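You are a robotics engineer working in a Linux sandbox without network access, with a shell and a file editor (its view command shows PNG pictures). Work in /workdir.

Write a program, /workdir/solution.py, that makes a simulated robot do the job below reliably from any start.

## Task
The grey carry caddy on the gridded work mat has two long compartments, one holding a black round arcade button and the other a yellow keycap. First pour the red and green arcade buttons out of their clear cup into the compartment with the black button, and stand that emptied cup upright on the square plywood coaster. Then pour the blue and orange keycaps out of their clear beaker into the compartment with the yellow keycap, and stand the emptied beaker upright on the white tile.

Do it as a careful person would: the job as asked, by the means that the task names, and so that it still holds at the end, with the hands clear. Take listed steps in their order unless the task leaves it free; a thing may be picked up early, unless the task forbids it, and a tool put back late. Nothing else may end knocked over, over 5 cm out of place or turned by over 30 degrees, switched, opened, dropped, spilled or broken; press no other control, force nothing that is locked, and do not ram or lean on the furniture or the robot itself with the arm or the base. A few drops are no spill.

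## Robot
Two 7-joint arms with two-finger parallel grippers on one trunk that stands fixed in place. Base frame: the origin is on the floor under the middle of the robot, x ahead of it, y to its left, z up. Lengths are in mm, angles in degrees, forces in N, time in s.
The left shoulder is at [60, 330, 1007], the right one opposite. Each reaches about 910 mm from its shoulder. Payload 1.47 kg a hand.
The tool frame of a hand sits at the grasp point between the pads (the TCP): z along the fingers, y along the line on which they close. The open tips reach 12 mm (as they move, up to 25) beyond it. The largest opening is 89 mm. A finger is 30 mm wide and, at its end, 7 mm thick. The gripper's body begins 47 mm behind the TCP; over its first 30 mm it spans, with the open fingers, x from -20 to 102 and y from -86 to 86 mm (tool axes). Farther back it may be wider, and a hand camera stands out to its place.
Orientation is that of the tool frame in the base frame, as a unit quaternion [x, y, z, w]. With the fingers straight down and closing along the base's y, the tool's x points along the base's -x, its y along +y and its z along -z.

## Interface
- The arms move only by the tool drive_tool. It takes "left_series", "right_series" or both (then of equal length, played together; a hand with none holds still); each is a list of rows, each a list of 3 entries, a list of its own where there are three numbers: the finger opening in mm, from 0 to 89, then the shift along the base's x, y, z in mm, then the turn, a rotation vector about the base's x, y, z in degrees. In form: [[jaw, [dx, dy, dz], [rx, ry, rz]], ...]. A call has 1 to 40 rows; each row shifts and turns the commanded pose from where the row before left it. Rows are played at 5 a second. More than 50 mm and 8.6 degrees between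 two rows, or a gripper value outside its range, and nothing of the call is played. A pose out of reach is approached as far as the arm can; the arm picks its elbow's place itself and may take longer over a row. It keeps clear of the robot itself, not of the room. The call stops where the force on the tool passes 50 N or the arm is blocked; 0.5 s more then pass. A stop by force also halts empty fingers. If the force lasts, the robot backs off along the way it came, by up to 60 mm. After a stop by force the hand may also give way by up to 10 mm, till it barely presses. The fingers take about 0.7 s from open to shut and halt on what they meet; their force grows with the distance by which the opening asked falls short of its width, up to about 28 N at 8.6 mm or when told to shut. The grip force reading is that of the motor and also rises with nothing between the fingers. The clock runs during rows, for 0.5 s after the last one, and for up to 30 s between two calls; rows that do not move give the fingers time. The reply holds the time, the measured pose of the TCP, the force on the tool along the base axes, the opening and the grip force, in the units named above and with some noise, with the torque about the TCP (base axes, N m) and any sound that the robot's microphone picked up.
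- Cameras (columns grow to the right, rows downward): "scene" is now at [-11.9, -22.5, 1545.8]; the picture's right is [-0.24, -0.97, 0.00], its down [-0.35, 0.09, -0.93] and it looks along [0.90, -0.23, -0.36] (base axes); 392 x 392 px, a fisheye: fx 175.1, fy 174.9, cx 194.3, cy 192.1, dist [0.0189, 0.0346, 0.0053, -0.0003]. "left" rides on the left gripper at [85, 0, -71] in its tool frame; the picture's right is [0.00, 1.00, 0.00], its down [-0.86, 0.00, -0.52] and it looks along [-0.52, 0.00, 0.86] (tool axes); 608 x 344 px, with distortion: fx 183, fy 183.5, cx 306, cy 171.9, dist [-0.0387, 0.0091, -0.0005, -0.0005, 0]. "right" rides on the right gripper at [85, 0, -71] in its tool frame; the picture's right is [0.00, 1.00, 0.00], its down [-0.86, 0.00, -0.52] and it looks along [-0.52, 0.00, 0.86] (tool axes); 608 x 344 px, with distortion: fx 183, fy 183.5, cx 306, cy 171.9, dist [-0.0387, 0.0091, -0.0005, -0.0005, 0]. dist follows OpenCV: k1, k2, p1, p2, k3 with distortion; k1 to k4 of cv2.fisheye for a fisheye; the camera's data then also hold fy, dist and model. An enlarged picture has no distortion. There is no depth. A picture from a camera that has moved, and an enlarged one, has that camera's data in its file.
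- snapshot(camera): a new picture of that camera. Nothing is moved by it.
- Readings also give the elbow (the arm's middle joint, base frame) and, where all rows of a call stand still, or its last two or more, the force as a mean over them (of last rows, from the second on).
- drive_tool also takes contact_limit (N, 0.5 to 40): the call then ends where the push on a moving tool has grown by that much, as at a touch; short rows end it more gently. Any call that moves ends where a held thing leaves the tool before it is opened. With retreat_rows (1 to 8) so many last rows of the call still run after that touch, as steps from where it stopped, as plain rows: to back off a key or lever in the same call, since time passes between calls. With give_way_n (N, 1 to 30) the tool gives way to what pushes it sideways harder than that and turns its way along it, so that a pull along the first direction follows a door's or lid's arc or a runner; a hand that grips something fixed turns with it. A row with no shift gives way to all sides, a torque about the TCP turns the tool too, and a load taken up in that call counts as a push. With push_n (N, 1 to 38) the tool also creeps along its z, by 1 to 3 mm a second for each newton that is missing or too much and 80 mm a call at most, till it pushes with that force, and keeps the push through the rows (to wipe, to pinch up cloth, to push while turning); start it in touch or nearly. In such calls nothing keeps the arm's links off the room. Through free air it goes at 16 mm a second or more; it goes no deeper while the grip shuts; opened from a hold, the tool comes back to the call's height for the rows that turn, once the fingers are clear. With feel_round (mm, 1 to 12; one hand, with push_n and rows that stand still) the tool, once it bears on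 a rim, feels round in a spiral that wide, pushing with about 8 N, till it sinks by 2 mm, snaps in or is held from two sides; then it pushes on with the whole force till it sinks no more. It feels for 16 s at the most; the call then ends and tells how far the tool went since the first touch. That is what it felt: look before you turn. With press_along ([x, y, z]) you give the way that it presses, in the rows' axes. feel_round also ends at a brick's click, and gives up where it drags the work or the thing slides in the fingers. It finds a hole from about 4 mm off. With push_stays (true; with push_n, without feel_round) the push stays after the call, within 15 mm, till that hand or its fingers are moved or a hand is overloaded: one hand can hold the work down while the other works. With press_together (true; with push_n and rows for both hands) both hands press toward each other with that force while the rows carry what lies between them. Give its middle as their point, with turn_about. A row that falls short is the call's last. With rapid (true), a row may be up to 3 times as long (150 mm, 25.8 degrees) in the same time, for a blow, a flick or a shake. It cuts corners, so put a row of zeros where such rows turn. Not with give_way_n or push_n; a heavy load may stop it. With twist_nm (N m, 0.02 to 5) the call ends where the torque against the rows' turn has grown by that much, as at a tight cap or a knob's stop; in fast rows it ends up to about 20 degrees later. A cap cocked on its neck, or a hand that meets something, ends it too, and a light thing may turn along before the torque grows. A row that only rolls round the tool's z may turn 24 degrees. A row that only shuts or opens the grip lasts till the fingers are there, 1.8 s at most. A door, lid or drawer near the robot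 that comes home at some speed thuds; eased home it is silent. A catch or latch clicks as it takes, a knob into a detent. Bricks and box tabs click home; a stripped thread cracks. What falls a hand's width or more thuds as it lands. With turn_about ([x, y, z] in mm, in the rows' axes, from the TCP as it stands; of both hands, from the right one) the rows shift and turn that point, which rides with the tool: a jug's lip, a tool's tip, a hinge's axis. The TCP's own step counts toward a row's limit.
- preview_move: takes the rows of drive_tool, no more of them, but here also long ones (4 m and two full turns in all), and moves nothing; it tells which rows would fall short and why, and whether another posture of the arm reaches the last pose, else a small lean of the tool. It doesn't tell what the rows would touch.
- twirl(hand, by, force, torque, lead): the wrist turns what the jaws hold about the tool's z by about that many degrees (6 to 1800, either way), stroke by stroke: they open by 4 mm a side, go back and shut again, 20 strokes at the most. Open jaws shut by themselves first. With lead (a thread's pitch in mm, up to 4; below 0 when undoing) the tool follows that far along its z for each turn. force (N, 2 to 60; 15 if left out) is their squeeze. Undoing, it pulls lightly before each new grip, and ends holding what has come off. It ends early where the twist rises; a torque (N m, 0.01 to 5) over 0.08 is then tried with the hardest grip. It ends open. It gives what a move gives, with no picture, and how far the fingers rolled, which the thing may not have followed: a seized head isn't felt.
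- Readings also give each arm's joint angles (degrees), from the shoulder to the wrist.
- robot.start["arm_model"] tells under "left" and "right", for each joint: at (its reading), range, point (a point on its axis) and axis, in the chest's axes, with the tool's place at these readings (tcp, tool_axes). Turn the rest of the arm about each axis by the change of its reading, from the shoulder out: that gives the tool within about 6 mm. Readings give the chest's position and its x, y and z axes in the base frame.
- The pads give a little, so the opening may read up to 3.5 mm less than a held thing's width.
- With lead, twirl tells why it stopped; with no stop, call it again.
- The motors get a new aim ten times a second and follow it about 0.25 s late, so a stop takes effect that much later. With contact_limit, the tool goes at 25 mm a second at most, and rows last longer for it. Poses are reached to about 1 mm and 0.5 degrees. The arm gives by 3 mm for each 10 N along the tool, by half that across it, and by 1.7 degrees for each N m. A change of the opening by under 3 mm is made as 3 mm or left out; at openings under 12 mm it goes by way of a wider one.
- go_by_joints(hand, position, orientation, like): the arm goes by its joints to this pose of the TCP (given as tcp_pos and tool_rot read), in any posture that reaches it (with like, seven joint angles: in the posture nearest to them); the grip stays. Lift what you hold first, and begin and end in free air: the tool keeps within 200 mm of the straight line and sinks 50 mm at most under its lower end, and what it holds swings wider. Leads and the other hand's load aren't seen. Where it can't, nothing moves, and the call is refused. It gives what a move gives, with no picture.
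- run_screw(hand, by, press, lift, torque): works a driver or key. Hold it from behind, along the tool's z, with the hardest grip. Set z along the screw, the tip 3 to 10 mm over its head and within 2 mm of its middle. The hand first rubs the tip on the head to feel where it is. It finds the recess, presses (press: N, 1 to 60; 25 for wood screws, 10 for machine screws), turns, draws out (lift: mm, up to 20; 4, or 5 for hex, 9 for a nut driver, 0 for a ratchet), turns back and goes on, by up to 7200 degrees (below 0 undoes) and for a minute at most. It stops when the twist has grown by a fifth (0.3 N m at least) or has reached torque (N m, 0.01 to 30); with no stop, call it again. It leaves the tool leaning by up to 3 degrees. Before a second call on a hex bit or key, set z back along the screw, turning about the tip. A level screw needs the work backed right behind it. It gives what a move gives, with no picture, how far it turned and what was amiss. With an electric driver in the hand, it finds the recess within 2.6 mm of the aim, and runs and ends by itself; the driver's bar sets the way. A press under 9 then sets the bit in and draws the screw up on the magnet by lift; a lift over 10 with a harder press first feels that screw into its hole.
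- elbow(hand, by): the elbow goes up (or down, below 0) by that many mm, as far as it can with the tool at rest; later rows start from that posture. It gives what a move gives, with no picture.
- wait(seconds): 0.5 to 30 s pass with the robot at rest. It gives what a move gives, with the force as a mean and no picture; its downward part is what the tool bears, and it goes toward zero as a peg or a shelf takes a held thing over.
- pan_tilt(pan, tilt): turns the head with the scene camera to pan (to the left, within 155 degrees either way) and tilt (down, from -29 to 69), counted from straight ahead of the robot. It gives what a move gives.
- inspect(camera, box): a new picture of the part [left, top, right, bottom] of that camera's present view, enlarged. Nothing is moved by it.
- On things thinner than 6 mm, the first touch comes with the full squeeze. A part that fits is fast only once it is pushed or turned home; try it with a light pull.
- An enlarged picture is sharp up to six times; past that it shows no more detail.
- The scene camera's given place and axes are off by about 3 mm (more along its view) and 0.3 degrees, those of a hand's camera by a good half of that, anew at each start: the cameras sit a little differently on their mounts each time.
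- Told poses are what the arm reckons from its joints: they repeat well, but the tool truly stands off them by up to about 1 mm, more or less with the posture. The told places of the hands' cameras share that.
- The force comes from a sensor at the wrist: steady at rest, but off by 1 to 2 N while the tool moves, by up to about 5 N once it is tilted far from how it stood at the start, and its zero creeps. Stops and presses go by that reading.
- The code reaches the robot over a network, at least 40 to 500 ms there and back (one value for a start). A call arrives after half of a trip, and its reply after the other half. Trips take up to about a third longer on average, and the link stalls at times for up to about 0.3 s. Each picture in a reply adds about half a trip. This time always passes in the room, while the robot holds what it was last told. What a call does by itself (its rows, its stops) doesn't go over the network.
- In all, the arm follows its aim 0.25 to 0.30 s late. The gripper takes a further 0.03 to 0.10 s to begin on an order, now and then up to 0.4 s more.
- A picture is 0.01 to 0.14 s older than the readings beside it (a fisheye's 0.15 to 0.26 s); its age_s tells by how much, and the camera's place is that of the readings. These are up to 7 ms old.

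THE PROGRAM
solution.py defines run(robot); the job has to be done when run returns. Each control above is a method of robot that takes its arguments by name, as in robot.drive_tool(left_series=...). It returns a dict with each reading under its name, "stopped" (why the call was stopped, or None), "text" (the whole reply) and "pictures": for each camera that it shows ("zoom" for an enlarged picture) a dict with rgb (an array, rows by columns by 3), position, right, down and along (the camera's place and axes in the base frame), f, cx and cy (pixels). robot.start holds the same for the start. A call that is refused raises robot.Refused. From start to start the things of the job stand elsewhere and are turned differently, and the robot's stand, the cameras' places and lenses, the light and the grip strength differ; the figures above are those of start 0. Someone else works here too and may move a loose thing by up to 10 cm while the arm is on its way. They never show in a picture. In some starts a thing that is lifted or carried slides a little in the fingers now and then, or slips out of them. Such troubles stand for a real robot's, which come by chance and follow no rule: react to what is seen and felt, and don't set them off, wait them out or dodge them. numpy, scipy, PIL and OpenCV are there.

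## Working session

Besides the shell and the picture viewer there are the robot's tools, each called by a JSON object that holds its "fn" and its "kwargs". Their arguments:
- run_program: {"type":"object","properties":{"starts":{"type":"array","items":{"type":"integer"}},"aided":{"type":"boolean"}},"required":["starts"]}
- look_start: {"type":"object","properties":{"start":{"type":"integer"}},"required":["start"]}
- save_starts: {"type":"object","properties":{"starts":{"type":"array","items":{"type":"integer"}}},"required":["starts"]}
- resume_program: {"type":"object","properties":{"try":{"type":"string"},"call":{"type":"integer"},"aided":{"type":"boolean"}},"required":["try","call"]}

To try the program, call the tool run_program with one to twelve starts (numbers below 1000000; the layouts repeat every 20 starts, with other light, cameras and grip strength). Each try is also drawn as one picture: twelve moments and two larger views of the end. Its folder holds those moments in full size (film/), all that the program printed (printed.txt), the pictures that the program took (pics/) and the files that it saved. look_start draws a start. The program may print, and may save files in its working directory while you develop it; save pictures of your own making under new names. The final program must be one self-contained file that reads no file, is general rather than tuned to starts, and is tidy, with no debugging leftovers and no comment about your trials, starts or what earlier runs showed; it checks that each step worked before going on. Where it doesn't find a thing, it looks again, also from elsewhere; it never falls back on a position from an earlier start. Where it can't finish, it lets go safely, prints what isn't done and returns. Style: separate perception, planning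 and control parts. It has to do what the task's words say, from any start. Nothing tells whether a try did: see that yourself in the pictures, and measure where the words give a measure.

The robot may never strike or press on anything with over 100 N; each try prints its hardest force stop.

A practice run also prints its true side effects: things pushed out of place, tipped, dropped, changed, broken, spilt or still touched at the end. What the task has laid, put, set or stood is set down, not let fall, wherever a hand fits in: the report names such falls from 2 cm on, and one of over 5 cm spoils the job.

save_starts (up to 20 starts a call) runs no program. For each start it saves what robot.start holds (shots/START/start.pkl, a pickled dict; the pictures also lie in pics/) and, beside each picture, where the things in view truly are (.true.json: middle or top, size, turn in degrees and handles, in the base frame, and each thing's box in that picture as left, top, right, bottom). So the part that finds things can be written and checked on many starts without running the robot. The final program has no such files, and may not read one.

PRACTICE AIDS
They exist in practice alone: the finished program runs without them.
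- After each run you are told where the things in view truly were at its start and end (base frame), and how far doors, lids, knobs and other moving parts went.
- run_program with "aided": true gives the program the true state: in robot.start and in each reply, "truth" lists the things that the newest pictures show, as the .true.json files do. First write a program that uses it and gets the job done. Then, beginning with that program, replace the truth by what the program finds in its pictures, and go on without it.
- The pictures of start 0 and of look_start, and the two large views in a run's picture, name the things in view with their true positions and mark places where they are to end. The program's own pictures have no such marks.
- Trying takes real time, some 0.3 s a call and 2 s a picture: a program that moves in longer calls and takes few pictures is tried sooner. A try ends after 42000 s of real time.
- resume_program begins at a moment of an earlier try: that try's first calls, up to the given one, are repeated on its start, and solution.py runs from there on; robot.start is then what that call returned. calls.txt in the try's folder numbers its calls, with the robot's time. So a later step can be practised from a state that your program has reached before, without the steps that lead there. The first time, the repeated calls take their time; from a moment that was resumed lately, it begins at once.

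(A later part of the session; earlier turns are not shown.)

```bash
cd /workdir; ls; wc -l src/*; cat build.sh; cat src/a_head.py
```

```text
__pycache__
build.sh
data.py
devlib.py
harness.py
margins.py
mont.py
pics
rehearse.py
runs
shots
showlog.py
sl.sh
slips.py
solution.py
solution_final_v2.py.txt
solution_final_v3.py.txt
solution_final_v4.py.txt
src
src_v1
src_v2
src_v3
start0
sub.py
view
  121 src/a_head.py
  419 src/b_see.py
  312 src/c_plan.py
  530 src/d_control.py
   25 src/fault_a.py
   29 src/fault_b.py
   21 src/fault_c.py
   26 src/fault_d.py
   18 src/fault_e.py
   12 src/fault_p.py
   17 src/stub.py
   45 src/z_dev.py
 1575 total
#!/bin/bash
# build.sh dev|final [fault file]
cd /workdir
case $1 in
 dev) cat src/a_head.py src/b_see.py src/c_plan.py src/d_control.py src/z_dev.py $2 > solution.py;;
 final) cat src/a_head.py src/b_see.py src/c_plan.py src/d_control.py | grep -v '^ *DEBUG\[' > solution.py;;
esac
python3 -c "import solution"
"""Pour two clear vessels into their compartments of a caddy and stand each on its pad.

The file has four parts: the things of the job, perception (pictures to places),
planning (places to paths) and control (driving the robot and checking each step).
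Lengths are in mm and angles in degrees, in the base frame unless said otherwise.
"""

import itertools
from collections import namedtuple

import cv2
import numpy as np
from scipy.spatial.transform import Rotation

# ======================================================================================
# The things of the job, and common geometry
# ======================================================================================

Vessel = namedtuple("Vessel", "name height rim foot width piece_height contents")
Pad = namedtuple("Pad", "name side thickness colour")
Task = namedtuple("Task", "vessel marker pad")

CUP = Vessel("cup", 85.0, 37.0, 28.0, 73.5, 20.0, ("red", "green"))
BEAKER = Vessel("beaker", 95.0, 34.5, 33.0, 69.0, 11.0, ("blue", "orange"))
COASTER = Pad("coaster", 90.0, 5.0, "wood")
TILE = Pad("tile", 100.0, 7.0, "white")
TASKS = (Task(CUP, "black", COASTER), Task(BEAKER, "yellow", TILE))

UP = np.array([0.0, 0.0, 1.0])
Pose = namedtuple("Pose", "p R")


def unit(vector):
    return vector / np.linalg.norm(vector, axis=-1, keepdims=True)


def heading(azimuth):
    """The level direction that lies `azimuth` to the left of straight ahead."""
    return np.array([np.cos(np.radians(azimuth)), np.sin(np.radians(azimuth)), 0.0])


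def circle(centre, radius, count=16):
    """Points on a level circle."""
    return centre + radius * np.array([heading(360.0 * k / count) for k in range(count)])


def turn_matrix(rotation_vector):
    return Rotation.from_rotvec(rotation_vector, degrees=True).as_matrix()


def turn_between(first, second):
    """The rotation vector that takes one orientation to another."""
    return Rotation.from_matrix(second @ first.T).as_rotvec(degrees=True)


def shifted(pose, shift):
    return Pose(pose.p + shift, pose.R)


def at_height(pose, z):
    return Pose(np.array([pose.p[0], pose.p[1], z]), pose.R)


def between(first, second, share):
    """The pose that lies a share of the way from one pose to another."""
    return Pose(first.p + share * (second.p - first.p), turn_matrix(share * turn_between(first.R, second.R)) @ first.R)


def level_gap(first, second):
    return float(np.linalg.norm(np.asarray(first)[:2] - np.asarray(second)[:2]))


class Caddy:
    """The caddy's place and shape. Its own x runs along the divider, its z up from its base."""

    HALF_LENGTH, HALF_WIDTH, CORNER, BEAD = 176.0, 126.0, 36.0, 4.0
    FLOOR, RIM, TOP = 4.0, 118.0, 210.0
    HANDLE_HALF_LENGTH, DIVIDER_HALF_WIDTH = 100.0, 6.0

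    def __init__(self, centre, yaw):
        self.centre = np.asarray(centre, float)
        self.yaw = (yaw + 90.0) % 180.0 - 90.0
        self.axes = turn_matrix(self.yaw * UP)

    def to_base(self, points):
        return self.centre + np.asarray(points, float) @ self.axes.T

    def to_own(self, points):
        return (points - self.centre) @ self.axes

    def lies_at(self, centres, yaw):
        """Whether it lies at the given places with the given yaw, as nearly as a look can tell."""
        turn = abs((yaw - self.yaw + 90.0) % 180.0 - 90.0)
        return (np.linalg.norm(centres[..., :2] - self.centre[:2], axis=-1) < 14.0) & (turn < 2.5)

    @classmethod
    def beyond_rim(cls, own):
        """Level distance from the rim's middle line, below zero on its inner side."""
        over = np.abs(own[..., :2]) - (cls.HALF_LENGTH - cls.CORNER, cls.HALF_WIDTH - cls.CORNER)
        outside = np.linalg.norm(np.maximum(over, 0.0), axis=-1)
        return outside + np.minimum(over.max(axis=-1), 0.0) - cls.CORNER

    def distance(self, points):
        """Distance of points from the caddy's walls and divider."""
        own = self.to_own(points)
        x, y, z = np.abs(own[..., 0]), np.abs(own[..., 1]), own[..., 2]
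        wall = np.hypot(np.maximum(np.abs(self.beyond_rim(own)) - self.BEAD, 0.0), np.maximum(z - self.RIM, 0.0))
        slope = (self.TOP - self.RIM) / (self.HALF_LENGTH - self.HANDLE_HALF_LENGTH)
        off_slope = (z - self.RIM + slope * (x - self.HALF_LENGTH)) / np.hypot(1.0, slope)
        off_plate = np.maximum(np.maximum(off_slope, z - self.TOP), x - self.HALF_LENGTH)
        divider = np.hypot(np.maximum(y - self.DIVIDER_HALF_WIDTH, 0.0), np.maximum(off_plate, 0.0))
        return np.minimum(wall, divider)


def vessel_rings(vessel, count, levels):
    """Points on the vessel's wall, about the middle of its foot with z along its axis."""
    rings = [circle(level * vessel.height * UP, vessel.foot + level * (vessel.rim - vessel.foot), count)
             for level in levels]
    return np.vstack(rings)
```

```bash
cd /workdir; cat src/c_plan.py
```

```text
# ======================================================================================
# Planning
# ======================================================================================

OPEN = 89.0
GRIP_SLANT = 45.0       # how far the fingers point below level when they hold an upright vessel
GRIP_DEPTH = 25.0       # how far below its rim they hold it
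GRIP_REACH = 6.0        # how far beyond the TCP its axis passes
STAND_OFF = 105.0       # length of the straight way in to a grasp
CARRY_GAP = 44.0        # height of a carried vessel over a pad or a rim: more than it can slide in the fingers
CAMERA_PLACE = np.array([85.0, 0.0, -71.0])
SIGHT_ANGLE = 17.0      # from the fingers' direction to the middle of the camera's free view
HAND_OFFSETS = (30, 40, 20, 50, 60, 10, 75, 0, -15, 90, -30)
TILTS = (0, 30, 60, 80, 95, 110, 125, 140)
LEAST_GAP = 6.0
RIGHTING_HOLDS = ((45.0, 0.0), (45.0, 180.0), (30.0, 180.0), (15.0, 180.0), (0.0, 180.0))   # slant and roll
RIGHTING_HEIGHT = 70.0


class Arm:
    """Kinematics of one arm, for many postures at once. Joint angles are in radians."""

    def __init__(self, start, side):
        model = start["arm_model"][side]
        chest, origin = np.array(start["chest axes"]).T, np.array(start["chest position"])
        self.inward = 1.0 if side == "right" else -1.0
        self.rest = np.radians(model["at"])
        self.low, self.high = np.radians(model["range"]).T
        self.points = np.array(model["point"]) @ chest.T + origin
        self.axes = unit(np.array(model["axis"]) @ chest.T)
        self.tcp = chest @ model["tcp"] + origin
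        self.tool = Rotation.from_matrix(chest @ np.array(model["tool_axes"]).T).as_matrix()

    def azimuth(self, point, offset=0.0):
        """The direction from the shoulder to a point, turned by `offset` toward the robot's middle."""
        way = np.asarray(point)[:2] - self.points[0, :2]
        return np.degrees(np.arctan2(way[1], way[0])) + self.inward * offset

    def forward(self, joints):
        turn, shift = np.tile(np.eye(3), (len(joints), 1, 1)), np.zeros((len(joints), 3))
        points, axes = [], []
        for point, axis, angle in zip(self.points, self.axes, (joints - self.rest).T):
            points.append(turn @ point + shift)
            axes.append(turn @ axis)
            turn = turn @ Rotation.from_rotvec(angle[:, None] * axis).as_matrix()
            shift = points[-1] - turn @ point
        return turn @ self.tcp + shift, turn @ self.tool, np.stack(points, 1), np.stack(axes, 1)

    def toward(self, joints, places, turns, rounds=2):
        """Least joint motion toward the poses, as the robot's own controller makes it."""
        for _ in range(rounds):
            tcp, tool, points, axes = self.forward(joints)
            twist = Rotation.from_matrix(turns @ tool.transpose(0, 2, 1)).as_rotvec()
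            error = np.hstack([(places - tcp) / 300.0, twist])
            columns = np.concatenate([np.cross(axes, tcp[:, None] - points) / 300.0, axes], axis=2)
            normal = columns.transpose(0, 2, 1) @ columns + 1e-4 * np.eye(6)
            step = (columns @ np.linalg.solve(normal, error[..., None]))[..., 0]
            joints = joints + step * (0.4 / np.maximum(np.abs(step).max(axis=1, keepdims=True), 0.4))
        return joints, np.linalg.norm(error[:, :3], axis=1) * 300.0, points

    def easy_posture(self, pose):
        """Joint angles in degrees for a pose, with the elbow up and the wrist free to roll for pouring."""
        seed = np.radians([[-10.0, 0.0, 5.0, 100.0, 20.0, 70.0, 130.0]])
        return np.degrees(self.toward(seed, pose.p[None], pose.R[None], rounds=30)[0][0])


def hand_balls(opening):
    """Balls (x, y, z, radius) that cover the hand, in the tool frame."""
    half = opening / 2
    balls = [(89, 0, -82, 22), (55, 0, -105, 18)] + [(0, 0, z, 45) for z in (-180, -220, -260)]
    for side in (-1, 1):
        balls += [(x, side * (half + 5), z, 8) for x in (-8, 8) for z in (12, -5, -22)]
        balls += [(0, side * (half + 12), -40, 20), (0, side * (half + 24), -68, 20)]
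        balls += [(0, side * 18, z, 38) for z in (-80, -110, -140)]
    return np.array(balls, float)


def usual_hold(vessel, slant=GRIP_SLANT, roll=0.0):
    """The pose of a gripped vessel's foot in the tool frame; a roll of 180 puts the camera on the high side."""
    upright = (slanted_hand(0.0, slant) @ turn_matrix(roll * UP)).T
    return Pose(GRIP_REACH * UP - (vessel.height - GRIP_DEPTH) * upright[:, 2], upright)


def load_balls(vessel, hold):
    """Balls that cover the hand and the vessel in it, with some room under its foot for sliding."""
    wall = hold.p + vessel_rings(vessel, 16, (-0.22, 0.0, 0.33, 0.66, 1.0)) @ hold.R.T
    return np.vstack([hand_balls(vessel.width), np.column_stack([wall, np.ones(len(wall))])])


def slanted_hand(azimuth, slant):
    """Fingers along the azimuth and slanting down, closing level, with the camera on the low side."""
    ahead, slant = heading(azimuth), np.radians(slant)
    z = np.cos(slant) * ahead - np.sin(slant) * UP
    x = -np.sin(slant) * ahead - np.cos(slant) * UP
    return np.column_stack([x, np.cross(z, x), z])


def azimuth_of(pose):
    return np.degrees(np.arctan2(pose.R[1, 2], pose.R[0, 2]))


def viewing_pose(eye, target, azimuth):
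    """The hand's pose that puts its camera at `eye` with `target` clear of the fingers."""
    sight = unit(target - eye)
    ahead = unit(heading(azimuth) - (heading(azimuth) @ sight) * sight)
    cos, sin = np.cos(np.radians(SIGHT_ANGLE)), np.sin(np.radians(SIGHT_ANGLE))
    x, z = -cos * ahead - sin * sight, cos * sight - sin * ahead
    turn = np.column_stack([x, np.cross(z, x), z])
    return Pose(eye - turn @ CAMERA_PLACE, turn)


def lookout_pose(arm, ahead=0.0, inward=0.0):
    """Where a hand waits (high, out to its own side, with a view of the bench), or a place near that."""
    place = arm.points[0] + (440.0 + ahead, (inward - 50.0) * arm.inward, 195.0)
    return Pose(place, slanted_hand(25.0 * arm.inward, 80.0))


def pose_holding(hold, foot, azimuth, frame=np.eye(3)):
    """The hand's pose that has the vessel's foot at `foot` and its axis along the frame's z, upright by default."""
    turn = frame @ turn_matrix(azimuth * UP) @ hold.R.T
    return Pose(foot - turn @ hold.p, turn)


def hold_of(foot, hand):
    """The hold that a hand's pose gives on a vessel, whose x is taken to lie along the fingers."""
    axis = foot.R[:, 2] @ hand.R
    beside = unit(np.cross(axis, UP))
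    return Pose((foot.p - hand.p) @ hand.R, np.column_stack([np.cross(beside, axis), beside, axis]))


def backed_off(pose, distance):
    return shifted(pose, -distance * pose.R[:, 2])


class Scene:
    """What is known of the bench: the obstacles, and the places of the things of the job."""

    def __init__(self):
        self.table = None
        self.caddy = None
        self.vessels = {}
        self.pads = {}
        self.compartments = {}

    def clearance(self, balls, ignore=None):
        """The least gap from balls (last but one axis) to the caddy and the vessels; for big ones, to the bench too."""
        centres, radii = balls[..., :3], balls[..., 3]
        gap = np.minimum(self.caddy.distance(centres), np.where(radii > 10.0, centres[..., 2] - self.table, np.inf))
        for vessel, foot in self.vessels.items():
            if vessel != ignore:
                beside = np.linalg.norm(centres[..., :2] - foot[:2], axis=-1) - vessel.rim
                above = centres[..., 2] - foot[2] - vessel.height
                gap = np.minimum(gap, np.hypot(np.maximum(beside, 0.0), np.maximum(above, 0.0)))
        return (gap - radii).min(axis=-1)


def placed_balls(balls, places, turns):
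    centres = places[..., None, :] + np.einsum("...ij,kj->...ki", turns, balls[:, :3])
    return np.concatenate([centres, np.broadcast_to(balls[:, 3:], centres.shape[:-1] + (1,))], axis=-1)


def fine_steps(paths, step=20.0, turn_step=6.0):
    """Paths with equally many poses, cut into small steps: arrays of places and of turns."""
    places = np.array([[pose.p for pose in path] for path in paths])
    turns = np.array([[pose.R for pose in path] for path in paths])
    fine_places, fine_turns = [], []
    for k in range(places.shape[1] - 1):
        shift = places[:, k + 1] - places[:, k]
        twist = Rotation.from_matrix(turns[:, k + 1] @ turns[:, k].transpose(0, 2, 1)).as_rotvec(degrees=True)
        size = max(np.linalg.norm(shift, axis=1).max() / step, np.linalg.norm(twist, axis=1).max() / turn_step)
        for share in np.linspace(0.0, 1.0, int(size) + 2)[1:]:
            fine_places.append(places[:, k] + share * shift)
            fine_turns.append(turn_matrix(share * twist) @ turns[:, k])
    return np.stack(fine_places, 1), np.stack(fine_turns, 1)


class Planner:
    """Rehearses paths for one hand from its present pose, and ranks them."""

    def __init__(self, arm, scene, pose, joints, balls):
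        self.arm, self.scene, self.pose, self.balls = arm, scene, pose, balls
        self.joints = np.radians(joints)

    def rank(self, paths, costs=0.0, ignore=None):
        """The paths that keep clear of things, the easiest for the arm first."""
        places, turns = fine_steps([[self.pose] + path for path in paths])
        gaps = self.scene.clearance(placed_balls(self.balls, places, turns), ignore)
        gap_now = self.scene.clearance(placed_balls(self.balls, *self.pose), ignore)
        joints, track, miss = np.tile(self.joints, (len(paths), 1)), [], 0.0
        for k in range(places.shape[1]):
            joints, error, points = self.arm.toward(joints, places[:, k], turns[:, k])
            forearm = points[:, 4, None] + np.linspace(0.0, 0.6, 4)[:, None] * (points[:, 3] - points[:, 4])[:, None]
            forearm = np.concatenate([forearm, np.full(forearm.shape[:2] + (1,), 55.0)], axis=-1)
            gaps[:, k] = np.minimum(gaps[:, k], self.scene.clearance(forearm))
            track.append(joints)
            miss = np.maximum(miss, error)
        track = np.stack(track, 1)
        room = np.degrees(np.minimum(track - self.arm.low, self.arm.high - track)).min(axis=1)
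        moves = np.degrees(np.abs(np.diff(track, axis=1)))
        gap = gaps.min(axis=1)
        costs = (costs + 0.004 * moves.sum(axis=(1, 2)) + 0.05 * moves.max(axis=(1, 2), initial=0.0)
                 + 0.04 * (np.maximum(20.0 - room, 0.0) ** 2).sum(axis=1) + np.maximum(miss - 6.0, 0.0)
                 + 0.02 * np.maximum(24.0 - gap, 0.0) ** 2)
        return [paths[k] for k in np.argsort(costs) if gap[k] >= min(LEAST_GAP, gap_now - 1.0)]

    def routes(self, goals, costs, tails=None, ignore=None, descents=(1.0,)):
        """Ranked paths to any of the goals, each followed by its tail.

        They go straight, or over the top and down at one of the given shares of the way, rather early than late.
        """
        paths, totals = [], []
        for goal, cost, tail in zip(goals, costs, tails or itertools.repeat([])):
            paths.append([between(self.pose, goal, share) for share in (0.25, 0.5, 0.75)] + [goal] + tail)
            totals.append(cost + 3.0 * np.mean(descents))
            for rise, share in itertools.product((150.0, 230.0, 310.0), descents):
                z, edge = max(self.scene.table + rise, self.pose.p[2], goal.p[2]), between(self.pose, goal, share)
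                paths.append([at_height(self.pose, z), at_height(edge, z), at_height(edge, goal.p[2]), goal] + tail)
                totals.append(cost + 3.0 * share + 0.3 + rise / 400.0)
        return self.rank(paths, np.array(totals), ignore)

    def to_view(self, eyes, target, offsets):
        """Paths to a pose whose camera looks at the target from one of the given places."""
        choices = list(itertools.product(eyes, offsets))
        goals = [viewing_pose(eye, target, self.arm.azimuth(target, offset)) for eye, offset in choices]
        return self.routes(goals, 0.05 * np.arange(len(goals)))

    def to_close_view(self, target, elevation, offset):
        """Paths to a pose that looks down at a point from close by, from about the given direction."""
        steep = np.radians(elevation)
        aheads = [heading(self.arm.azimuth(target, offset + more)) for more in (0.0, -15.0, 15.0)]
        eyes = [target + 270.0 * (np.sin(steep) * UP - np.cos(steep) * ahead) for ahead in aheads]
        return self.to_view(eyes, target, offset + np.array([0.0, -15.0, 15.0, -30.0, 30.0]))

    def to_compartment_view(self, side, along):
        """Paths to a pose that sees a compartment's floor from over the given place along it."""
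        caddy = self.scene.caddy
        eyes = [caddy.to_base((along, side * 70.0, height)) for height in (400.0, 360.0)]
        return self.to_view(eyes, caddy.to_base((-20.0, side * 62.0, Caddy.FLOOR)), (180, 165, 195, 150, 210))

    def to_grasp(self, vessel):
        """Paths that end with the stand-off pose and the grasp."""
        foot, hold = self.scene.vessels[vessel], usual_hold(vessel)
        grasps = [pose_holding(hold, foot, self.arm.azimuth(foot, offset)) for offset in HAND_OFFSETS]
        return self.routes([backed_off(grasp, STAND_OFF) for grasp in grasps], 0.15 * np.arange(len(grasps)),
                           [[grasp] for grasp in grasps], ignore=vessel)

    def to_lying_grasp(self, vessel, lying, spot):
        """Paths that end with the stand-off pose, the grasp, a lifted pose and one with the vessel upright."""
        goals, costs, tails = [], [], []
        for (slant, roll), spin, offset in itertools.product(RIGHTING_HOLDS, span(18.0, 9.0), (30.0, -10.0, 70.0)):
            hold = usual_hold(vessel, slant, roll)
            grasp = pose_holding(hold, lying.p, spin, lying.R)
            upright = pose_holding(hold, spot + RIGHTING_HEIGHT * UP, self.arm.azimuth(spot, offset))
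            goals.append(backed_off(grasp, STAND_OFF))
            costs.append(0.1 * abs(spin) + 0.03 * (GRIP_SLANT - slant))
            tails.append([grasp, shifted(grasp, 60.0 * UP), upright])
        return self.routes(goals, costs, tails, ignore=vessel)

    def to_upright(self, hold, spot):
        """Paths that turn the vessel upright, high over the spot."""
        azimuths = [self.arm.azimuth(spot, offset) for offset in HAND_OFFSETS]
        goals = [pose_holding(hold, spot + RIGHTING_HEIGHT * UP, azimuth) for azimuth in azimuths]
        return self.routes(goals, 0.05 * np.arange(len(goals)))

    def to_set_down(self, hold, spot):
        """Paths that keep the vessel low where they can, and end with a pose just over the spot and one on it."""
        stands = [pose_holding(hold, spot, self.arm.azimuth(spot, offset)) for offset in HAND_OFFSETS]
        released = np.array([min(self.scene.clearance(placed_balls(hand_balls(OPEN), *backed_off(stand, way)))
                                 for way in (0.0, 35.0, 70.0)) for stand in stands])
        costs = 0.15 * np.arange(len(stands)) + 0.02 * np.maximum(24.0 - released, 0.0) ** 2
        return self.routes([shifted(stand, CARRY_GAP * UP) for stand in stands], costs, [[stand] for stand in stands],
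                           descents=(0.3, 0.45, 0.6, 0.8, 1.0))

    def pour_poses(self, vessel, hold, side, tilts, along, swing, grip_side, last_spin):
        """Poses that tip the vessel over a compartment, its mouth toward the robot, as low as is safe.

        `along` is the lip's place along the compartment, `swing` turns the mouth toward the
        outer wall, and the hand rolls round the vessel's axis so that it stays above it.
        """
        caddy = self.scene.caddy
        mouth = -heading(caddy.yaw - side * swing)
        beside = np.cross(mouth, UP) * grip_side
        lip = caddy.to_base((along, side * (70.0 + 0.25 * swing), Caddy.RIM))
        spins = np.interp(tilts, (0, 60, 95, 125), (135, 90, 40 + last_spin / 2, last_spin))
        lifts = np.arange(-5.0, 220.0, 5.0)
        poses, heights = [], []
        for tilt, spin in zip(np.radians(tilts), np.radians(spins)):
            axis = np.sin(tilt) * mouth + np.cos(tilt) * UP
            top = np.sin(tilt) * UP - np.cos(tilt) * mouth
            to_hand = np.cos(spin) * top + np.sin(spin) * beside
            turn = np.column_stack([-to_hand, np.cross(axis, -to_hand), axis]) @ hold.R.T
            place = lip + vessel.rim * top - vessel.height * axis - turn @ hold.p
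            gaps = self.scene.clearance(placed_balls(self.balls, place + lifts[:, None] * UP, turn))
            foot_low = (vessel.height * axis[2] - (vessel.rim - vessel.foot) * top[2]) - lifts
            too_near = np.flatnonzero((gaps < 16.0) | (foot_low > -CARRY_GAP * axis[2]))
            lift = lifts[min(too_near[-1] + 1, len(lifts) - 1)] if len(too_near) else lifts[0]
            poses.append(Pose(place + lift * UP, turn))
            heights.append(lift)
        return poses, heights

    def to_pour(self, vessel, hold, side, last_tilt):
        """Paths that rise, go over the compartment on the given side and end with one pose for each tilt."""
        paths, costs, tilts = [], [], [tilt for tilt in TILTS if tilt <= last_tilt]
        for choice in itertools.product((-70.0, -35.0, 0.0), (0.0, 10.0, 20.0, 30.0),
                                        {side, -self.arm.inward}, (20.0, 35.0, 50.0)):
            poses, heights = self.pour_poses(vessel, hold, side, tilts, *choice)
            z = max(poses[0].p[2], self.pose.p[2])
            paths.append([at_height(self.pose, z), at_height(poses[0], z)] + poses)
            costs.append(0.05 * np.mean(heights[3:]) + 0.03 * choice[1] + 0.004 * abs(choice[0] + 35.0))
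        return self.rank(paths, np.array(costs))
```

```bash
cd /workdir; sed -n 1,420p src/d_control.py
```

```text
# ======================================================================================
# Control
# ======================================================================================

ATTEMPTS = 5            # how often a single step is tried
RECOVERIES = 12         # how often a task is taken up again after a trouble
SQUEEZE = 16.0          # how far under a vessel's width the fingers are told to close
LEAST_DEPTH = 6.0       # a vessel held nearer to its rim than this is put down and gripped anew
TOUCH = 3.0             # the push, in N, that counts as a touch
SEARCH_REACH = 170.0    # how far round a place a fallen vessel is looked for
HEAD_BOX = [96, 96, 296, 296]
CLOSE_LOOKS = ((55.0, 15.0), (68.0, 15.0), (50.0, -35.0), (50.0, 65.0))   # elevation, and turn toward the middle
LOOK_PLACES = (-120.0, -10.0)   # places along a compartment from which a hand looks into it
Vantage = namedtuple("Vantage", "pan tilt ahead inward")
VANTAGES = (Vantage(0.0, 45.0, 0.0, 0.0), Vantage(20.0, 40.0, 0.0, 180.0),
            Vantage(-20.0, 40.0, 120.0, -60.0), Vantage(0.0, 58.0, -60.0, -150.0))


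class Trouble(Exception):
    """A step did not go as it should."""


class Lost(Trouble):
    """A thing was not seen from anywhere."""


class Link:
    """The robot, together with its latest readings."""

    def __init__(self, robot):
        self.robot, self.readings = robot, dict(robot.start)

    def call(self, control, **arguments):
        try:
            reply = getattr(self.robot, control)(**arguments)
        except self.robot.Refused as refusal:
            raise Trouble(f"{control} was refused: {refusal}") from refusal
        self.readings.update(reply)
        return reply

    def view(self, camera):
        return View(self.call("snapshot", camera=camera)["pictures"][camera], camera != "scene")

    def enlarged(self, camera, box):
        return View(self.call("inspect", camera=camera, box=box)["pictures"]["zoom"])


class Hand:
    """One arm with its gripper and camera."""

    def __init__(self, link, side):
        self.link, self.side, self.arm = link, side, Arm(link.robot.start, side)
        self.jaw, self.vessel, self.hold = OPEN, None, None

    def reading(self, name):
        return self.link.readings[f"{self.side}_{name}"]

    @property
    def pose(self):
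        return Pose(np.array(self.reading("tcp_pos")), Rotation.from_quat(self.reading("tool_rot")).as_matrix())

    @property
    def load(self):
        """The pose of the held vessel's foot."""
        return Pose(self.pose.p + self.pose.R @ self.hold.p, self.pose.R @ self.hold.R)

    @property
    def upright(self):
        return self.load.R[2, 2] > 0.9

    @property
    def secure(self):
        """Whether the vessel is held upright in the usual way, and by more than its very rim."""
        axis = self.hold.R[:, 2]
        usual = axis @ usual_hold(self.vessel).R[:, 2] > 0.9
        return self.upright and usual and self.vessel.height + self.hold.p @ axis >= LEAST_DEPTH

    @property
    def parked(self):
        return np.linalg.norm(self.pose.p - lookout_pose(self.arm).p) < 20.0

    def planner(self, scene):
        balls = load_balls(self.vessel, self.hold) if self.vessel else hand_balls(OPEN)
        return Planner(self.arm, scene, self.pose, self.reading("joint angles"), balls)

    def rows(self, path, step, turn_step):
        rows = []
        for first, second in itertools.pairwise([self.pose] + path):
            shift, twist = second.p - first.p, turn_between(first.R, second.R)
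            count = int(max(np.linalg.norm(shift) / step, np.linalg.norm(twist) / turn_step)) + 1
            rows += [[self.jaw, (shift / count).tolist(), (twist / count).tolist()]] * count
        return rows

    def move(self, path, step=30.0, turn_step=6.0, **options):
        """Drive through the poses with the load kept in hand; returns why it stopped early, if it did."""
        rows, stopped = self.rows(path, step, turn_step), None
        while rows and not stopped:
            stopped = self.link.call("drive_tool", **{f"{self.side}_series": rows[:40]}, **options)["stopped"]
            rows = rows[40:]
            if self.vessel and not self.grips(self.vessel):
                name, self.vessel = self.vessel.name, None
                raise Trouble(f"the {name} is no longer between the fingers")
        return stopped

    def follow(self, path, **options):
        """Drive through the poses, and make sure that the last is reached."""
        stopped = self.move(path, **options)
        if stopped:
            raise Trouble(f"the {self.side} hand was stopped ({stopped})")
        if np.linalg.norm(self.pose.p - path[-1].p) > 12.0:
            raise Trouble(f"the {self.side} hand fell short of its aim")

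    def feel_way(self, path):
        """Drive slowly through the poses, where nothing ought to be touched."""
        self.follow(path, step=8.0, contact_limit=TOUCH + 2.0)

    def reachable(self, paths):
        """The first of the ranked paths that the robot itself finds in reach."""
        for path in paths[:8]:
            rows = self.rows(path, 250.0, 60.0)
            if "every row is in reach" in self.link.call("preview_move", **{f"{self.side}_series": rows})["text"]:
                return path
        raise Trouble(f"there is no free way for the {self.side} hand")

    def go_by_joints(self, pose):
        self.link.call("go_by_joints", hand=self.side, position=pose.p.tolist(),
                       orientation=Rotation.from_matrix(pose.R).as_quat().tolist(),
                       like=self.arm.easy_posture(pose).tolist())

    def centre_wrist(self):
        """Roll the hand to the middle of its last joint's range."""
        roll = -self.arm.inward * self.reading("joint angles")[-1]
        self.follow([Pose(self.pose.p, self.pose.R @ turn_matrix(roll * UP))])

    def set_jaw(self, opening):
        self.jaw = opening
        self.link.call("drive_tool", **{f"{self.side}_series": [[opening, [0.0] * 3, [0.0] * 3]] * 3})

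    def grips(self, vessel):
        return -12.0 < self.reading("opening") - vessel.width < 5.0 and self.reading("opening") > self.jaw + 3.0

    def grip(self, vessel, hold):
        self.set_jaw(vessel.width - SQUEEZE)
        if not self.grips(vessel):
            raise Trouble(f"the fingers did not close on the {vessel.name}")
        self.vessel, self.hold = vessel, hold

    def let_go(self):
        """Open the fingers and draw them back the way they point."""
        self.vessel = None
        self.set_jaw(OPEN)
        if self.reading("opening") < OPEN - 4.0:
            self.set_jaw(OPEN)
        self.move([backed_off(self.pose, STAND_OFF)], step=15.0)

    def view(self):
        return self.link.view(self.side)

    def view_of(self, points):
        """An enlarged picture that holds the points."""
        return self.link.enlarged(self.side, self.view().box(points))

    def view_with_load(self):
        """A picture, from which the vessel's seat in the fingers is measured anew."""
        view = self.view()
        self.hold = find_hold(view, self.vessel, self.pose, self.hold)
        return view

    def check_hold(self):
        self.view_with_load()
        if not self.secure:
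            raise Trouble(f"the {self.vessel.name} has slid too far in the fingers")


class Job:
    """The steps of the job, each with its check."""

    def __init__(self, robot):
        self.link, self.scene = Link(robot), Scene()
        self.hands = [Hand(self.link, side) for side in ("left", "right")]
        self.poured, self.stood, self.origins = set(), set(), {}

    # ---- looking round

    def overview(self, vantage):
        """Pictures of the bench from the head and from each parked hand."""
        self.link.call("pan_tilt", pan=vantage.pan, tilt=vantage.tilt)
        views = [self.link.enlarged("scene", HEAD_BOX)]
        for hand in (hand for hand in self.hands if hand.parked):
            if vantage.ahead or vantage.inward:
                hand.move([lookout_pose(hand.arm, vantage.ahead, vantage.inward)])
            views.append(hand.view())
            if not hand.parked:
                hand.move([lookout_pose(hand.arm)])
        return views

    def search(self, name, finder, first=()):
        """What the finder finds, in the first sets of views or else from one vantage after another."""
        for views in itertools.chain(first, map(self.overview, VANTAGES)):
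            found = finder(views)
            if found is not None:
                return found
        raise Lost(f"the {name} was not found")

    def locate_caddy(self, first=()):
        table, known = self.scene.table, self.scene.caddy
        self.scene.caddy = self.search("caddy", lambda views: find_caddy(views, table, known), first)

    def locate_pad(self, pad, first=()):
        self.scene.pads[pad] = self.search(pad.name, lambda views: find_pad(views, pad, self.scene.caddy), first)

    def locate_filled(self, vessel, first=()):
        table = self.scene.table
        self.scene.vessels[vessel] = self.search(vessel.name, lambda views: find_filled(views, vessel, table), first)

    def locate_compartments(self, views):
        """Tell the compartments apart, by the head's view or else by looking into each with a hand."""
        caddy = self.scene.caddy
        black = find_black_side(views, caddy)
        if black is None:
            black = find_black_side([self.look_into(side, LOOK_PLACES[0]) for side in (1, -1)], caddy)
        if black is None:
            raise Trouble("the black button and the yellow keycap were not found in the caddy")
        self.scene.compartments = {"black": black, "yellow": -black}

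    def look_into(self, side, along):
        """An enlarged picture of a compartment's floor."""
        caddy = self.scene.caddy
        hand = self.hand_for(caddy.to_base((0.0, side * Caddy.HALF_WIDTH, 0.0)))
        hand.follow(hand.reachable(hand.planner(self.scene).to_compartment_view(side, along)))
        corners = caddy.to_base(lattice((-170.0, 170.0), (0.0, side * 120.0), (0.0, 30.0)))
        view = hand.view_of(corners)
        self.park(hand)
        return view

    def close_views(self, hand, point, reach=None):
        """Close views of what is at a point, from one side after another, each taken when it is asked for.

        With a reach, they are enlarged to show that much of the bench round the point.
        """
        target = point + 35.0 * UP
        for elevation, offset in CLOSE_LOOKS:
            try:
                path = hand.reachable(hand.planner(self.scene).to_close_view(target, elevation, offset))
            except Trouble:
                continue
            hand.follow(path)
            yield hand.view_of(circle(target, reach)) if reach else hand.view()

    def survey(self):
        """Measure the bench's height and find all things of the job."""
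        pairs = []
        for hand in self.hands:
            hand.go_by_joints(lookout_pose(hand.arm, inward=180.0))
            inner = hand.view()
            hand.follow([lookout_pose(hand.arm)])
            pairs.append((inner, hand.view()))
        self.scene.table = find_table(pairs)
        self.link.call("pan_tilt", pan=VANTAGES[0].pan, tilt=VANTAGES[0].tilt)
        views = [self.link.enlarged("scene", HEAD_BOX), *pairs[0], *pairs[1]]
        self.locate_caddy([views])
        for task in TASKS:
            self.locate_filled(task.vessel, [views])
            self.locate_pad(task.pad, [views])
        self.locate_compartments(views[:1])

    def hand_for(self, point):
        return self.hands[0 if point[1] > self.scene.caddy.centre[1] else 1]

    def park(self, hand):
        """Take an empty hand up and away, to its lookout."""
        if not hand.parked:
            lookout = lookout_pose(hand.arm)
            hand.move([at_height(hand.pose, max(hand.pose.p[2], lookout.p[2] - 60.0))])
            try:
                hand.go_by_joints(lookout)
            except Trouble:
                hand.move([Pose(lookout.p, hand.pose.R)])
                hand.go_by_joints(lookout)

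    # ---- picking up

    def sight(self, hand, vessel, aim):
        """Where the hand sees a standing vessel: at first by its pieces, once it has been handled by its outline."""
        if vessel in self.origins:
            foot = find_standing([hand.view()], vessel, aim, 30.0)
        else:
            foot = find_filled([hand.view()], vessel, self.scene.table, aim)
        if foot is None:
            raise Trouble(f"the {vessel.name} is not where it was")
        return foot

    def approach(self, hand, vessel):
        """Bring the open fingers round the vessel, looking on the way; False if it was not where expected."""
        aim = self.scene.vessels[vessel]
        *way_there, grasp = hand.reachable(hand.planner(self.scene).to_grasp(vessel))
        hand.follow(way_there)
        for way, tolerance in ((STAND_OFF, 25.0), (55.0, 9.0), (0.0, 9.0)):
            if way < STAND_OFF:
                hand.feel_way([backed_off(grasp, way)])
            foot = self.scene.vessels[vessel] = self.sight(hand, vessel, aim)
            if level_gap(foot, aim) > tolerance:
                hand.follow([backed_off(grasp, STAND_OFF)], step=15.0)
                return False
            grasp, aim = shifted(grasp, foot - aim), foot
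        return True

    def find_loose(self, hand, task):
        """The pose of a vessel that has left the fingers, standing or lying, from looks at it from all sides."""
        vessel, caddy, pad_place = task.vessel, self.scene.caddy, self.scene.pads[task.pad]
        for place in (self.scene.vessels[vessel], self.origins[vessel], pad_place):
            views = list(self.close_views(hand, place, SEARCH_REACH))
            if not views:
                continue
            foot = find_standing(views, vessel, place, SEARCH_REACH)
            if foot is not None:
                return Pose(foot, np.eye(3))
            lying = find_lying(views, vessel, caddy, pad_place, place, SEARCH_REACH)
            if lying is not None:
                middle = lying.p + vessel.height / 2 * lying.R[:, 2] - vessel.rim * UP
                views += self.close_views(hand, middle, 0.75 * SEARCH_REACH)
                lying = find_lying(views, vessel, caddy, pad_place, middle, 60.0)
            if lying is not None:
                return lying
        raise Lost(f"the {vessel.name} is not seen on the bench")

    def stand_up(self, hand, vessel, lying):
        """Pick up a vessel that lies on its side, and stand it where it stood at first."""
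        hand.centre_wrist()
        paths = hand.planner(self.scene).to_lying_grasp(vessel, lying, self.origins[vessel])
        *way_there, grasp, lifted, _ = hand.reachable(paths)
        hand.follow(way_there)
        hand.feel_way([grasp])
        hand.grip(vessel, hold_of(lying, grasp))
        del self.scene.vessels[vessel]
        hand.follow([lifted], step=10.0)
        self.withdraw(hand)

    def retrieve(self, hand, task):
        """Find a vessel that has left the fingers, and stand it up if it lies on its side."""
        found = self.find_loose(hand, task)
        self.scene.vessels[task.vessel] = found.p
        self.park(hand)
        if found.R[2, 2] < 0.5:
            self.stand_up(hand, task.vessel, found)

    def pick_up(self, hand, task):
        vessel = task.vessel
        if vessel in self.origins:
            self.retrieve(hand, task)
        if not any(self.approach(hand, vessel) for _ in range(ATTEMPTS)):
            raise Trouble(f"the {vessel.name} could not be reached")
        hand.grip(vessel, usual_hold(vessel))
        self.origins.setdefault(vessel, self.scene.vessels.pop(vessel))
        hand.follow([shifted(hand.pose, 40.0 * UP)], step=10.0)
        hand.check_hold()

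    # ---- pouring

    def carry(self, hand, leg):
        """Follow a part of a path; False if the caddy or the vessel's seat turn out to have changed."""
        caddy, hold = self.scene.caddy, hand.hold
        hand.follow(leg)
        hand.check_hold()
        self.locate_caddy()
        return self.scene.caddy is caddy and np.linalg.norm(hand.hold.p - hold.p) < 8.0

    def bring_over(self, hand, task, tilt):
        """Carry the vessel over its compartment; returns the poses that tip it, the present one first."""
        side = self.scene.compartments[task.marker]
        for _ in range(ATTEMPTS):
            path = hand.reachable(hand.planner(self.scene).to_pour(task.vessel, hand.hold, side, tilt))
            if self.carry(hand, path[:1]) and self.carry(hand, path[1:3]):
                return path[2:]
        raise Trouble(f"the {task.vessel.name} could not be brought over its compartment")

    def tip(self, hand, poses, shakes):
        """Tip the vessel through the poses, and back the same way from wherever it got."""
        try:
            hand.follow(poses[1:], turn_step=4.0)
            if shakes:
                hand.follow([shifted(poses[-1], -12.0 * hand.load.R[:, 2]), poses[-1]] * shakes)
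            self.link.call("wait", seconds=1.0)
        finally:
            if hand.vessel:
                upright = hand.load.R[2, 2]
                passed = [pose for pose in poses[1:] if (pose.R @ hand.hold.R)[2, 2] > upright + 0.05]
                hand.follow(passed[::-1] + poses[:1])

    def pour(self, hand, task):
        for tilt, shakes in ((125, 0), (140, 3), (125, 6)):
            self.tip(hand, self.bring_over(hand, task, tilt), shakes)
            if not holds_pieces(hand.view_with_load(), task.vessel, hand.load):
                self.poured.add(task)
                return
        raise Trouble(f"a piece stays in the {task.vessel.name}")

    def missing_pieces(self, task):
        """The colours of the poured pieces that looks into the compartment do not show."""
        side, missing = self.scene.compartments[task.marker], task.vessel.contents
        for along in LOOK_PLACES:
            if missing:
                view = self.look_into(side, along)
                missing = [colour for colour in missing if piece_evidence(view, self.scene.caddy, side, colour) < 0.1]
        return missing

    # ---- setting down

    def hover_over(self, hand, pad):
        """Bring the vessel just over the pad's middle; False if the pad was not where expected."""
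        aim = self.scene.pads[pad]
        path = hand.reachable(hand.planner(self.scene).to_set_down(hand.hold, aim))
        hand.follow(path[:-1])
        spot = find_pad([hand.view_with_load()], pad, self.scene.caddy, aim)
        if spot is None or level_gap(spot, aim) > 15.0:
            hand.follow([backed_off(hand.pose, 70.0)], step=15.0)
            self.locate_pad(pad, [[hand.view_with_load()]])
            return False
        self.scene.pads[pad] = spot
        hand.follow([pose_holding(hand.hold, spot + CARRY_GAP * UP, azimuth_of(path[-1]))], step=15.0)
```

```bash
cd /workdir; sed -n 420,540p src/d_control.py; cat src/z_dev.py; cat src/fault_p.py; cat src/fault_c.py; cat src/fault_e.py; cat harness.py; cat sub.py
```

```text
        hand.follow([pose_holding(hand.hold, spot + CARRY_GAP * UP, azimuth_of(path[-1]))], step=15.0)
        return True

    def set_down(self, hand, spot, leeway):
        """Lower the vessel till it touches, at most `leeway` earlier than expected, and only then let go."""
        vessel, above = hand.vessel, hand.pose
        touched = hand.move([shifted(above, -(CARRY_GAP + 15.0) * UP)], step=2.0, contact_limit=TOUCH)
        if not touched or hand.load.p[2] > spot[2] + leeway:
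            hand.follow([above], step=15.0)
            raise Trouble(f"the {vessel.name} did not touch down where it should")
        self.scene.vessels[vessel] = spot
        hand.let_go()

    def stand(self, hand, task):
        if not any(self.hover_over(hand, task.pad) for _ in range(ATTEMPTS)):
            raise Trouble(f"the {task.pad.name} could not be reached")
        self.set_down(hand, self.scene.pads[task.pad], 12.0)
        self.confirm_standing(hand, task, [hand.view()])

    def confirm_standing(self, hand, task, first=()):
        """Make sure that the vessel is seen upright and wholly on its pad."""
        scene, vessel, pad = self.scene, task.vessel, task.pad
        self.stood.discard(task)
        for view in itertools.chain(first, self.close_views(hand, scene.pads[pad])):
            spot = find_pad([view], pad, scene.caddy, scene.pads[pad])
            if spot is not None:
                scene.pads[pad] = spot
            foot = find_standing([view], vessel, scene.pads[pad], 30.0)
            if foot is not None and level_gap(foot, scene.pads[pad]) < pad.side / 2 - vessel.foot:
                scene.vessels[vessel] = foot
                self.stood.add(task)
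                return
        raise Trouble(f"the {vessel.name} is not seen standing on the {pad.name}")

    # ---- the whole job

    def advance(self, hand, task):
        """Take the steps of a task that are still to be taken."""
        if task in self.stood:
            self.confirm_standing(hand, task)
        else:
            if not hand.vessel:
                self.pick_up(hand, task)
            if task not in self.poured:
                self.pour(hand, task)
            self.stand(hand, task)
        self.park(hand)

    def recover(self, hand, task):
        """After a trouble: get the hand clear, and look again at what may have changed."""
        if hand.vessel and hand.secure:
            hand.move([shifted(hand.pose, 30.0 * UP)], step=15.0)
        else:
            if not hand.vessel and task.vessel not in self.scene.vessels:
                self.scene.vessels[task.vessel] = np.append(hand.load.p[:2], self.scene.table)
            self.withdraw(hand)
        self.locate_caddy()
        if task.vessel not in self.origins:
            self.locate_filled(task.vessel)

    def do(self, task):
        """Do a task or, if it is done already, make sure that its vessel still stands."""
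        hand = self.hand_for(self.scene.vessels[task.vessel])
        for troubles in itertools.count():
            try:
                if troubles:
                    self.recover(hand, task)
                return self.advance(hand, task)
            except Trouble as trouble:
                if troubles == RECOVERIES or isinstance(trouble, Lost):
                    raise
                print(f"Trying again, because {trouble}.")

    def withdraw(self, hand):
        """Put back what the hand still holds, and take the hand away."""
        if hand.vessel:
            spot = self.origins[hand.vessel]
            if not hand.upright:
                hand.follow(hand.reachable(hand.planner(self.scene).to_upright(hand.hold, spot)))
            hand.follow(hand.reachable(hand.planner(self.scene).to_set_down(hand.hold, spot))[:-1])
            self.set_down(hand, spot, CARRY_GAP + 10.0)
        elif not hand.parked:
            hand.let_go()
        self.park(hand)

    def report(self):
        for task in TASKS:
            if task not in self.poured:
                print(f"Not done: pouring the {task.vessel.name} into the compartment with the {task.marker} piece.")
            if task not in self.stood:
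                print(f"Not done: standing the {task.vessel.name} on the {task.pad.name}.")


def run(robot):
    job = Job(robot)
    try:
        job.survey()
        for task in TASKS:
            job.do(task)
            for colour in job.missing_pieces(task):
                print(f"Not done: the {colour} piece is not seen in the compartment with the {task.marker} one.")
        for task in TASKS[:-1]:
            job.do(task)
    except Trouble as trouble:
        print(f"Giving up, because {trouble}.")
        for hand in job.hands:
            try:
                job.withdraw(hand)
            except Trouble as further:
                print(f"The {hand.side} hand stays where it is, because {further}.")
    job.report()

# ---- development wrapper
import json, sys, traceback
TRUTH = {}
class Recorder:
    def __init__(s, robot):
        s.r, s.start, s.Refused, s.n = robot, robot.start, robot.Refused, 0
        s.log = open('log.jsonl', 'w'); s.note(robot.start)
    def note(s, rep):
        for t in rep.get('truth') or []:
            if t['name'] == 'caddy':
                both = sorted([u for u in rep['truth'] if u['name'] == 'caddy'], key=lambda u: u['top'][1])
                if len(both) == 2: TRUTH['caddy'] = dict(enumerate(both))
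            else: TRUTH[t['name']] = t
    def __getattr__(s, name):
        def call(**kw):
            s.n += 1
            stack = [f'{f.name}:{f.lineno}' for f in traceback.extract_stack()[:-2] if f.filename == __file__ or 'solution' in f.filename]
            try: rep = getattr(s.r, name)(**kw)
            except s.Refused as e:
                s.log.write(json.dumps(dict(n=s.n, call=name, stack=stack, refused=str(e))) + '\n'); s.log.flush(); raise
            s.note(rep)
            d = {k: v for k, v in rep.items() if k not in ('pictures', 'text')}
            d['extra'] = [l for l in rep['text'].split('\n') if not l.startswith(('left_', 'right_', 'chest', 'head', 'time_s', 'stopped')) and 'joints allow' not in l]
            d.update(n=s.n, call=name, stack=stack, args={k: (len(v) if 'series' in k else v) for k, v in kw.items()}, cams=list(rep.get('pictures') or {}))
            s.log.write(json.dumps(d, default=lambda o: np.asarray(o).tolist()) + '\n'); s.log.flush()
            return rep
        return call
DEBUG = {}
def _traced(name):
    f = globals()[name]
    def g(*a, **k):
        DEBUG.clear(); r = f(*a, **k)
        v = r.p if isinstance(r, Pose) else np.r_[r.centre, r.yaw] if isinstance(r, Caddy) else r
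        what = [getattr(x, 'name', x) for x in a if isinstance(x, (Vessel, Pad, str, int))]
        REC.log.write(json.dumps(dict(n=REC.n, call='see', fn=name, what=what, result=v, debug=DEBUG, stack=[], args={}), default=lambda o: np.asarray(o).tolist()) + '\n')
        return r
    globals()[name] = g
for _n in ('find_table', 'find_caddy', 'find_pad', 'find_filled', 'find_standing', 'find_lying', 'find_hold', 'holds_pieces', 'find_black_side', 'piece_evidence'): _traced(_n)
_run = run
def run(robot):
    global REC
    REC = Recorder(robot)
    try: _run(REC)
    finally: REC.log.close()

def run(robot):
    global REC
    REC = Recorder(robot)
    real = Hand.go_by_joints
    def once(self, pose):
        Hand.go_by_joints = real
        raise Trouble('forced refusal')
    Hand.go_by_joints = once
    try:
        job = Job(REC); job.park(job.hands[1]); print('parked', job.hands[1].parked)
    finally: REC.log.close()

# ---- injected faults: each vessel is dropped once from a height, filled or emptied
import zlib
STATE = {}
_survey, _move = Job.survey, Hand.move
def survey(self):
    _survey(self); rng = np.random.default_rng(zlib.crc32(self.link.robot.start['pictures']['scene']['rgb'].tobytes()))
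    STATE.update(job=self, rng=rng, when={t.vessel: rng.choice(['carry', 'hover_over']) for t in TASKS})
def move(self, path, step=30.0, turn_step=6.0, **options):
    names = [f.name for f in traceback.extract_stack()]
    if self.vessel and STATE['when'].get(self.vessel) in names:
        job, rng = STATE['job'], STATE['rng']; rows = self.rows(path, step, turn_step)
        pos = self.pose.p + np.cumsum([r[1] for r in rows], axis=0)
        ok = np.flatnonzero((Caddy.beyond_rim(job.scene.caddy.to_own(pos)) > 65) & (pos[:, 2] > 960))
        if len(ok):
            k = rng.choice(ok); print('FAULT drop', self.vessel.name, STATE['when'].pop(self.vessel), pos[k].round())
            rows = [[r[0] if i < k else self.vessel.width + 3., r[1], r[2]] for i, r in enumerate(rows[:k + 3])]
            self.link.call('drive_tool', **{f'{self.side}_series': rows}); self.vessel = None
            raise Trouble('of a forced drop')
    return _move(self, path, step, turn_step, **options)
Job.survey, Hand.move = survey, move

# ---- injected faults: each emptied vessel is let go once with a tilt, so that it topples
import zlib
_stand, DONE = Job.stand, set()
def stand(job, hand, task):
    vessel = task.vessel
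    if vessel in DONE: return _stand(job, hand, task)
    DONE.add(vessel)
    rng = np.random.default_rng(zlib.crc32(job.link.robot.start['pictures']['scene']['rgb'].tobytes()) + len(DONE))
    for _ in range(40):
        az = rng.uniform(0, 360); frame = turn_matrix(70.0 * heading(az + 90.0))
        spot = job.origins[vessel] + np.r_[rng.uniform(-60, 30), rng.uniform(-20, 70) * -hand.arm.inward, 52.0] - 35 * heading(az)
        goals = [pose_holding(hand.hold, spot, hand.arm.azimuth(spot, o), frame) for o in (30, 0, 60)]
        try: path = hand.reachable(hand.planner(job.scene).routes(goals, [0, 0, 0]))
        except Trouble: continue
        hand.follow(path); print('TOPPLE', vessel.name, round(az), spot.round()); hand.vessel = None; hand.set_jaw(OPEN)
        raise Trouble('of a forced topple')
Job.stand = stand
import time
from data import *
DEBUG={}; LY=-1
exec(open('/workdir/src/a_head.py').read()+open('/workdir/src/b_see.py').read()+open('/workdir/src/c_plan.py').read())
np.set_printoptions(precision=1,suppress=True,linewidth=220)
def V(s): return View(s.pic(), s['cam']!='scene' and not s['zoom'])
def tcaddy(s): return np.r_[np.mean([t['top'][:2] for t in s['T']['caddy']],axis=0),813]
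def tpos(s,thing): return np.array(s['T'][NAMES[thing.name]][0]['centre'])
RUNS=sorted(r for r in glob.glob('/workdir/runs/*') if os.path.exists(r+'/log.jsonl'))
def sub(p,pairs):
    s=open('/workdir/src/'+p).read()
    for a,b in pairs:
        if isinstance(a,tuple):
            i=s.index(a[0]); j=s.index(a[1],i); s=s[:i]+b+s[j:]
        else:
            assert s.count(a)==1,(p,a,s.count(a))
            s=s.replace(a,b)
    open('/workdir/src/'+p,'w').write(s)
```

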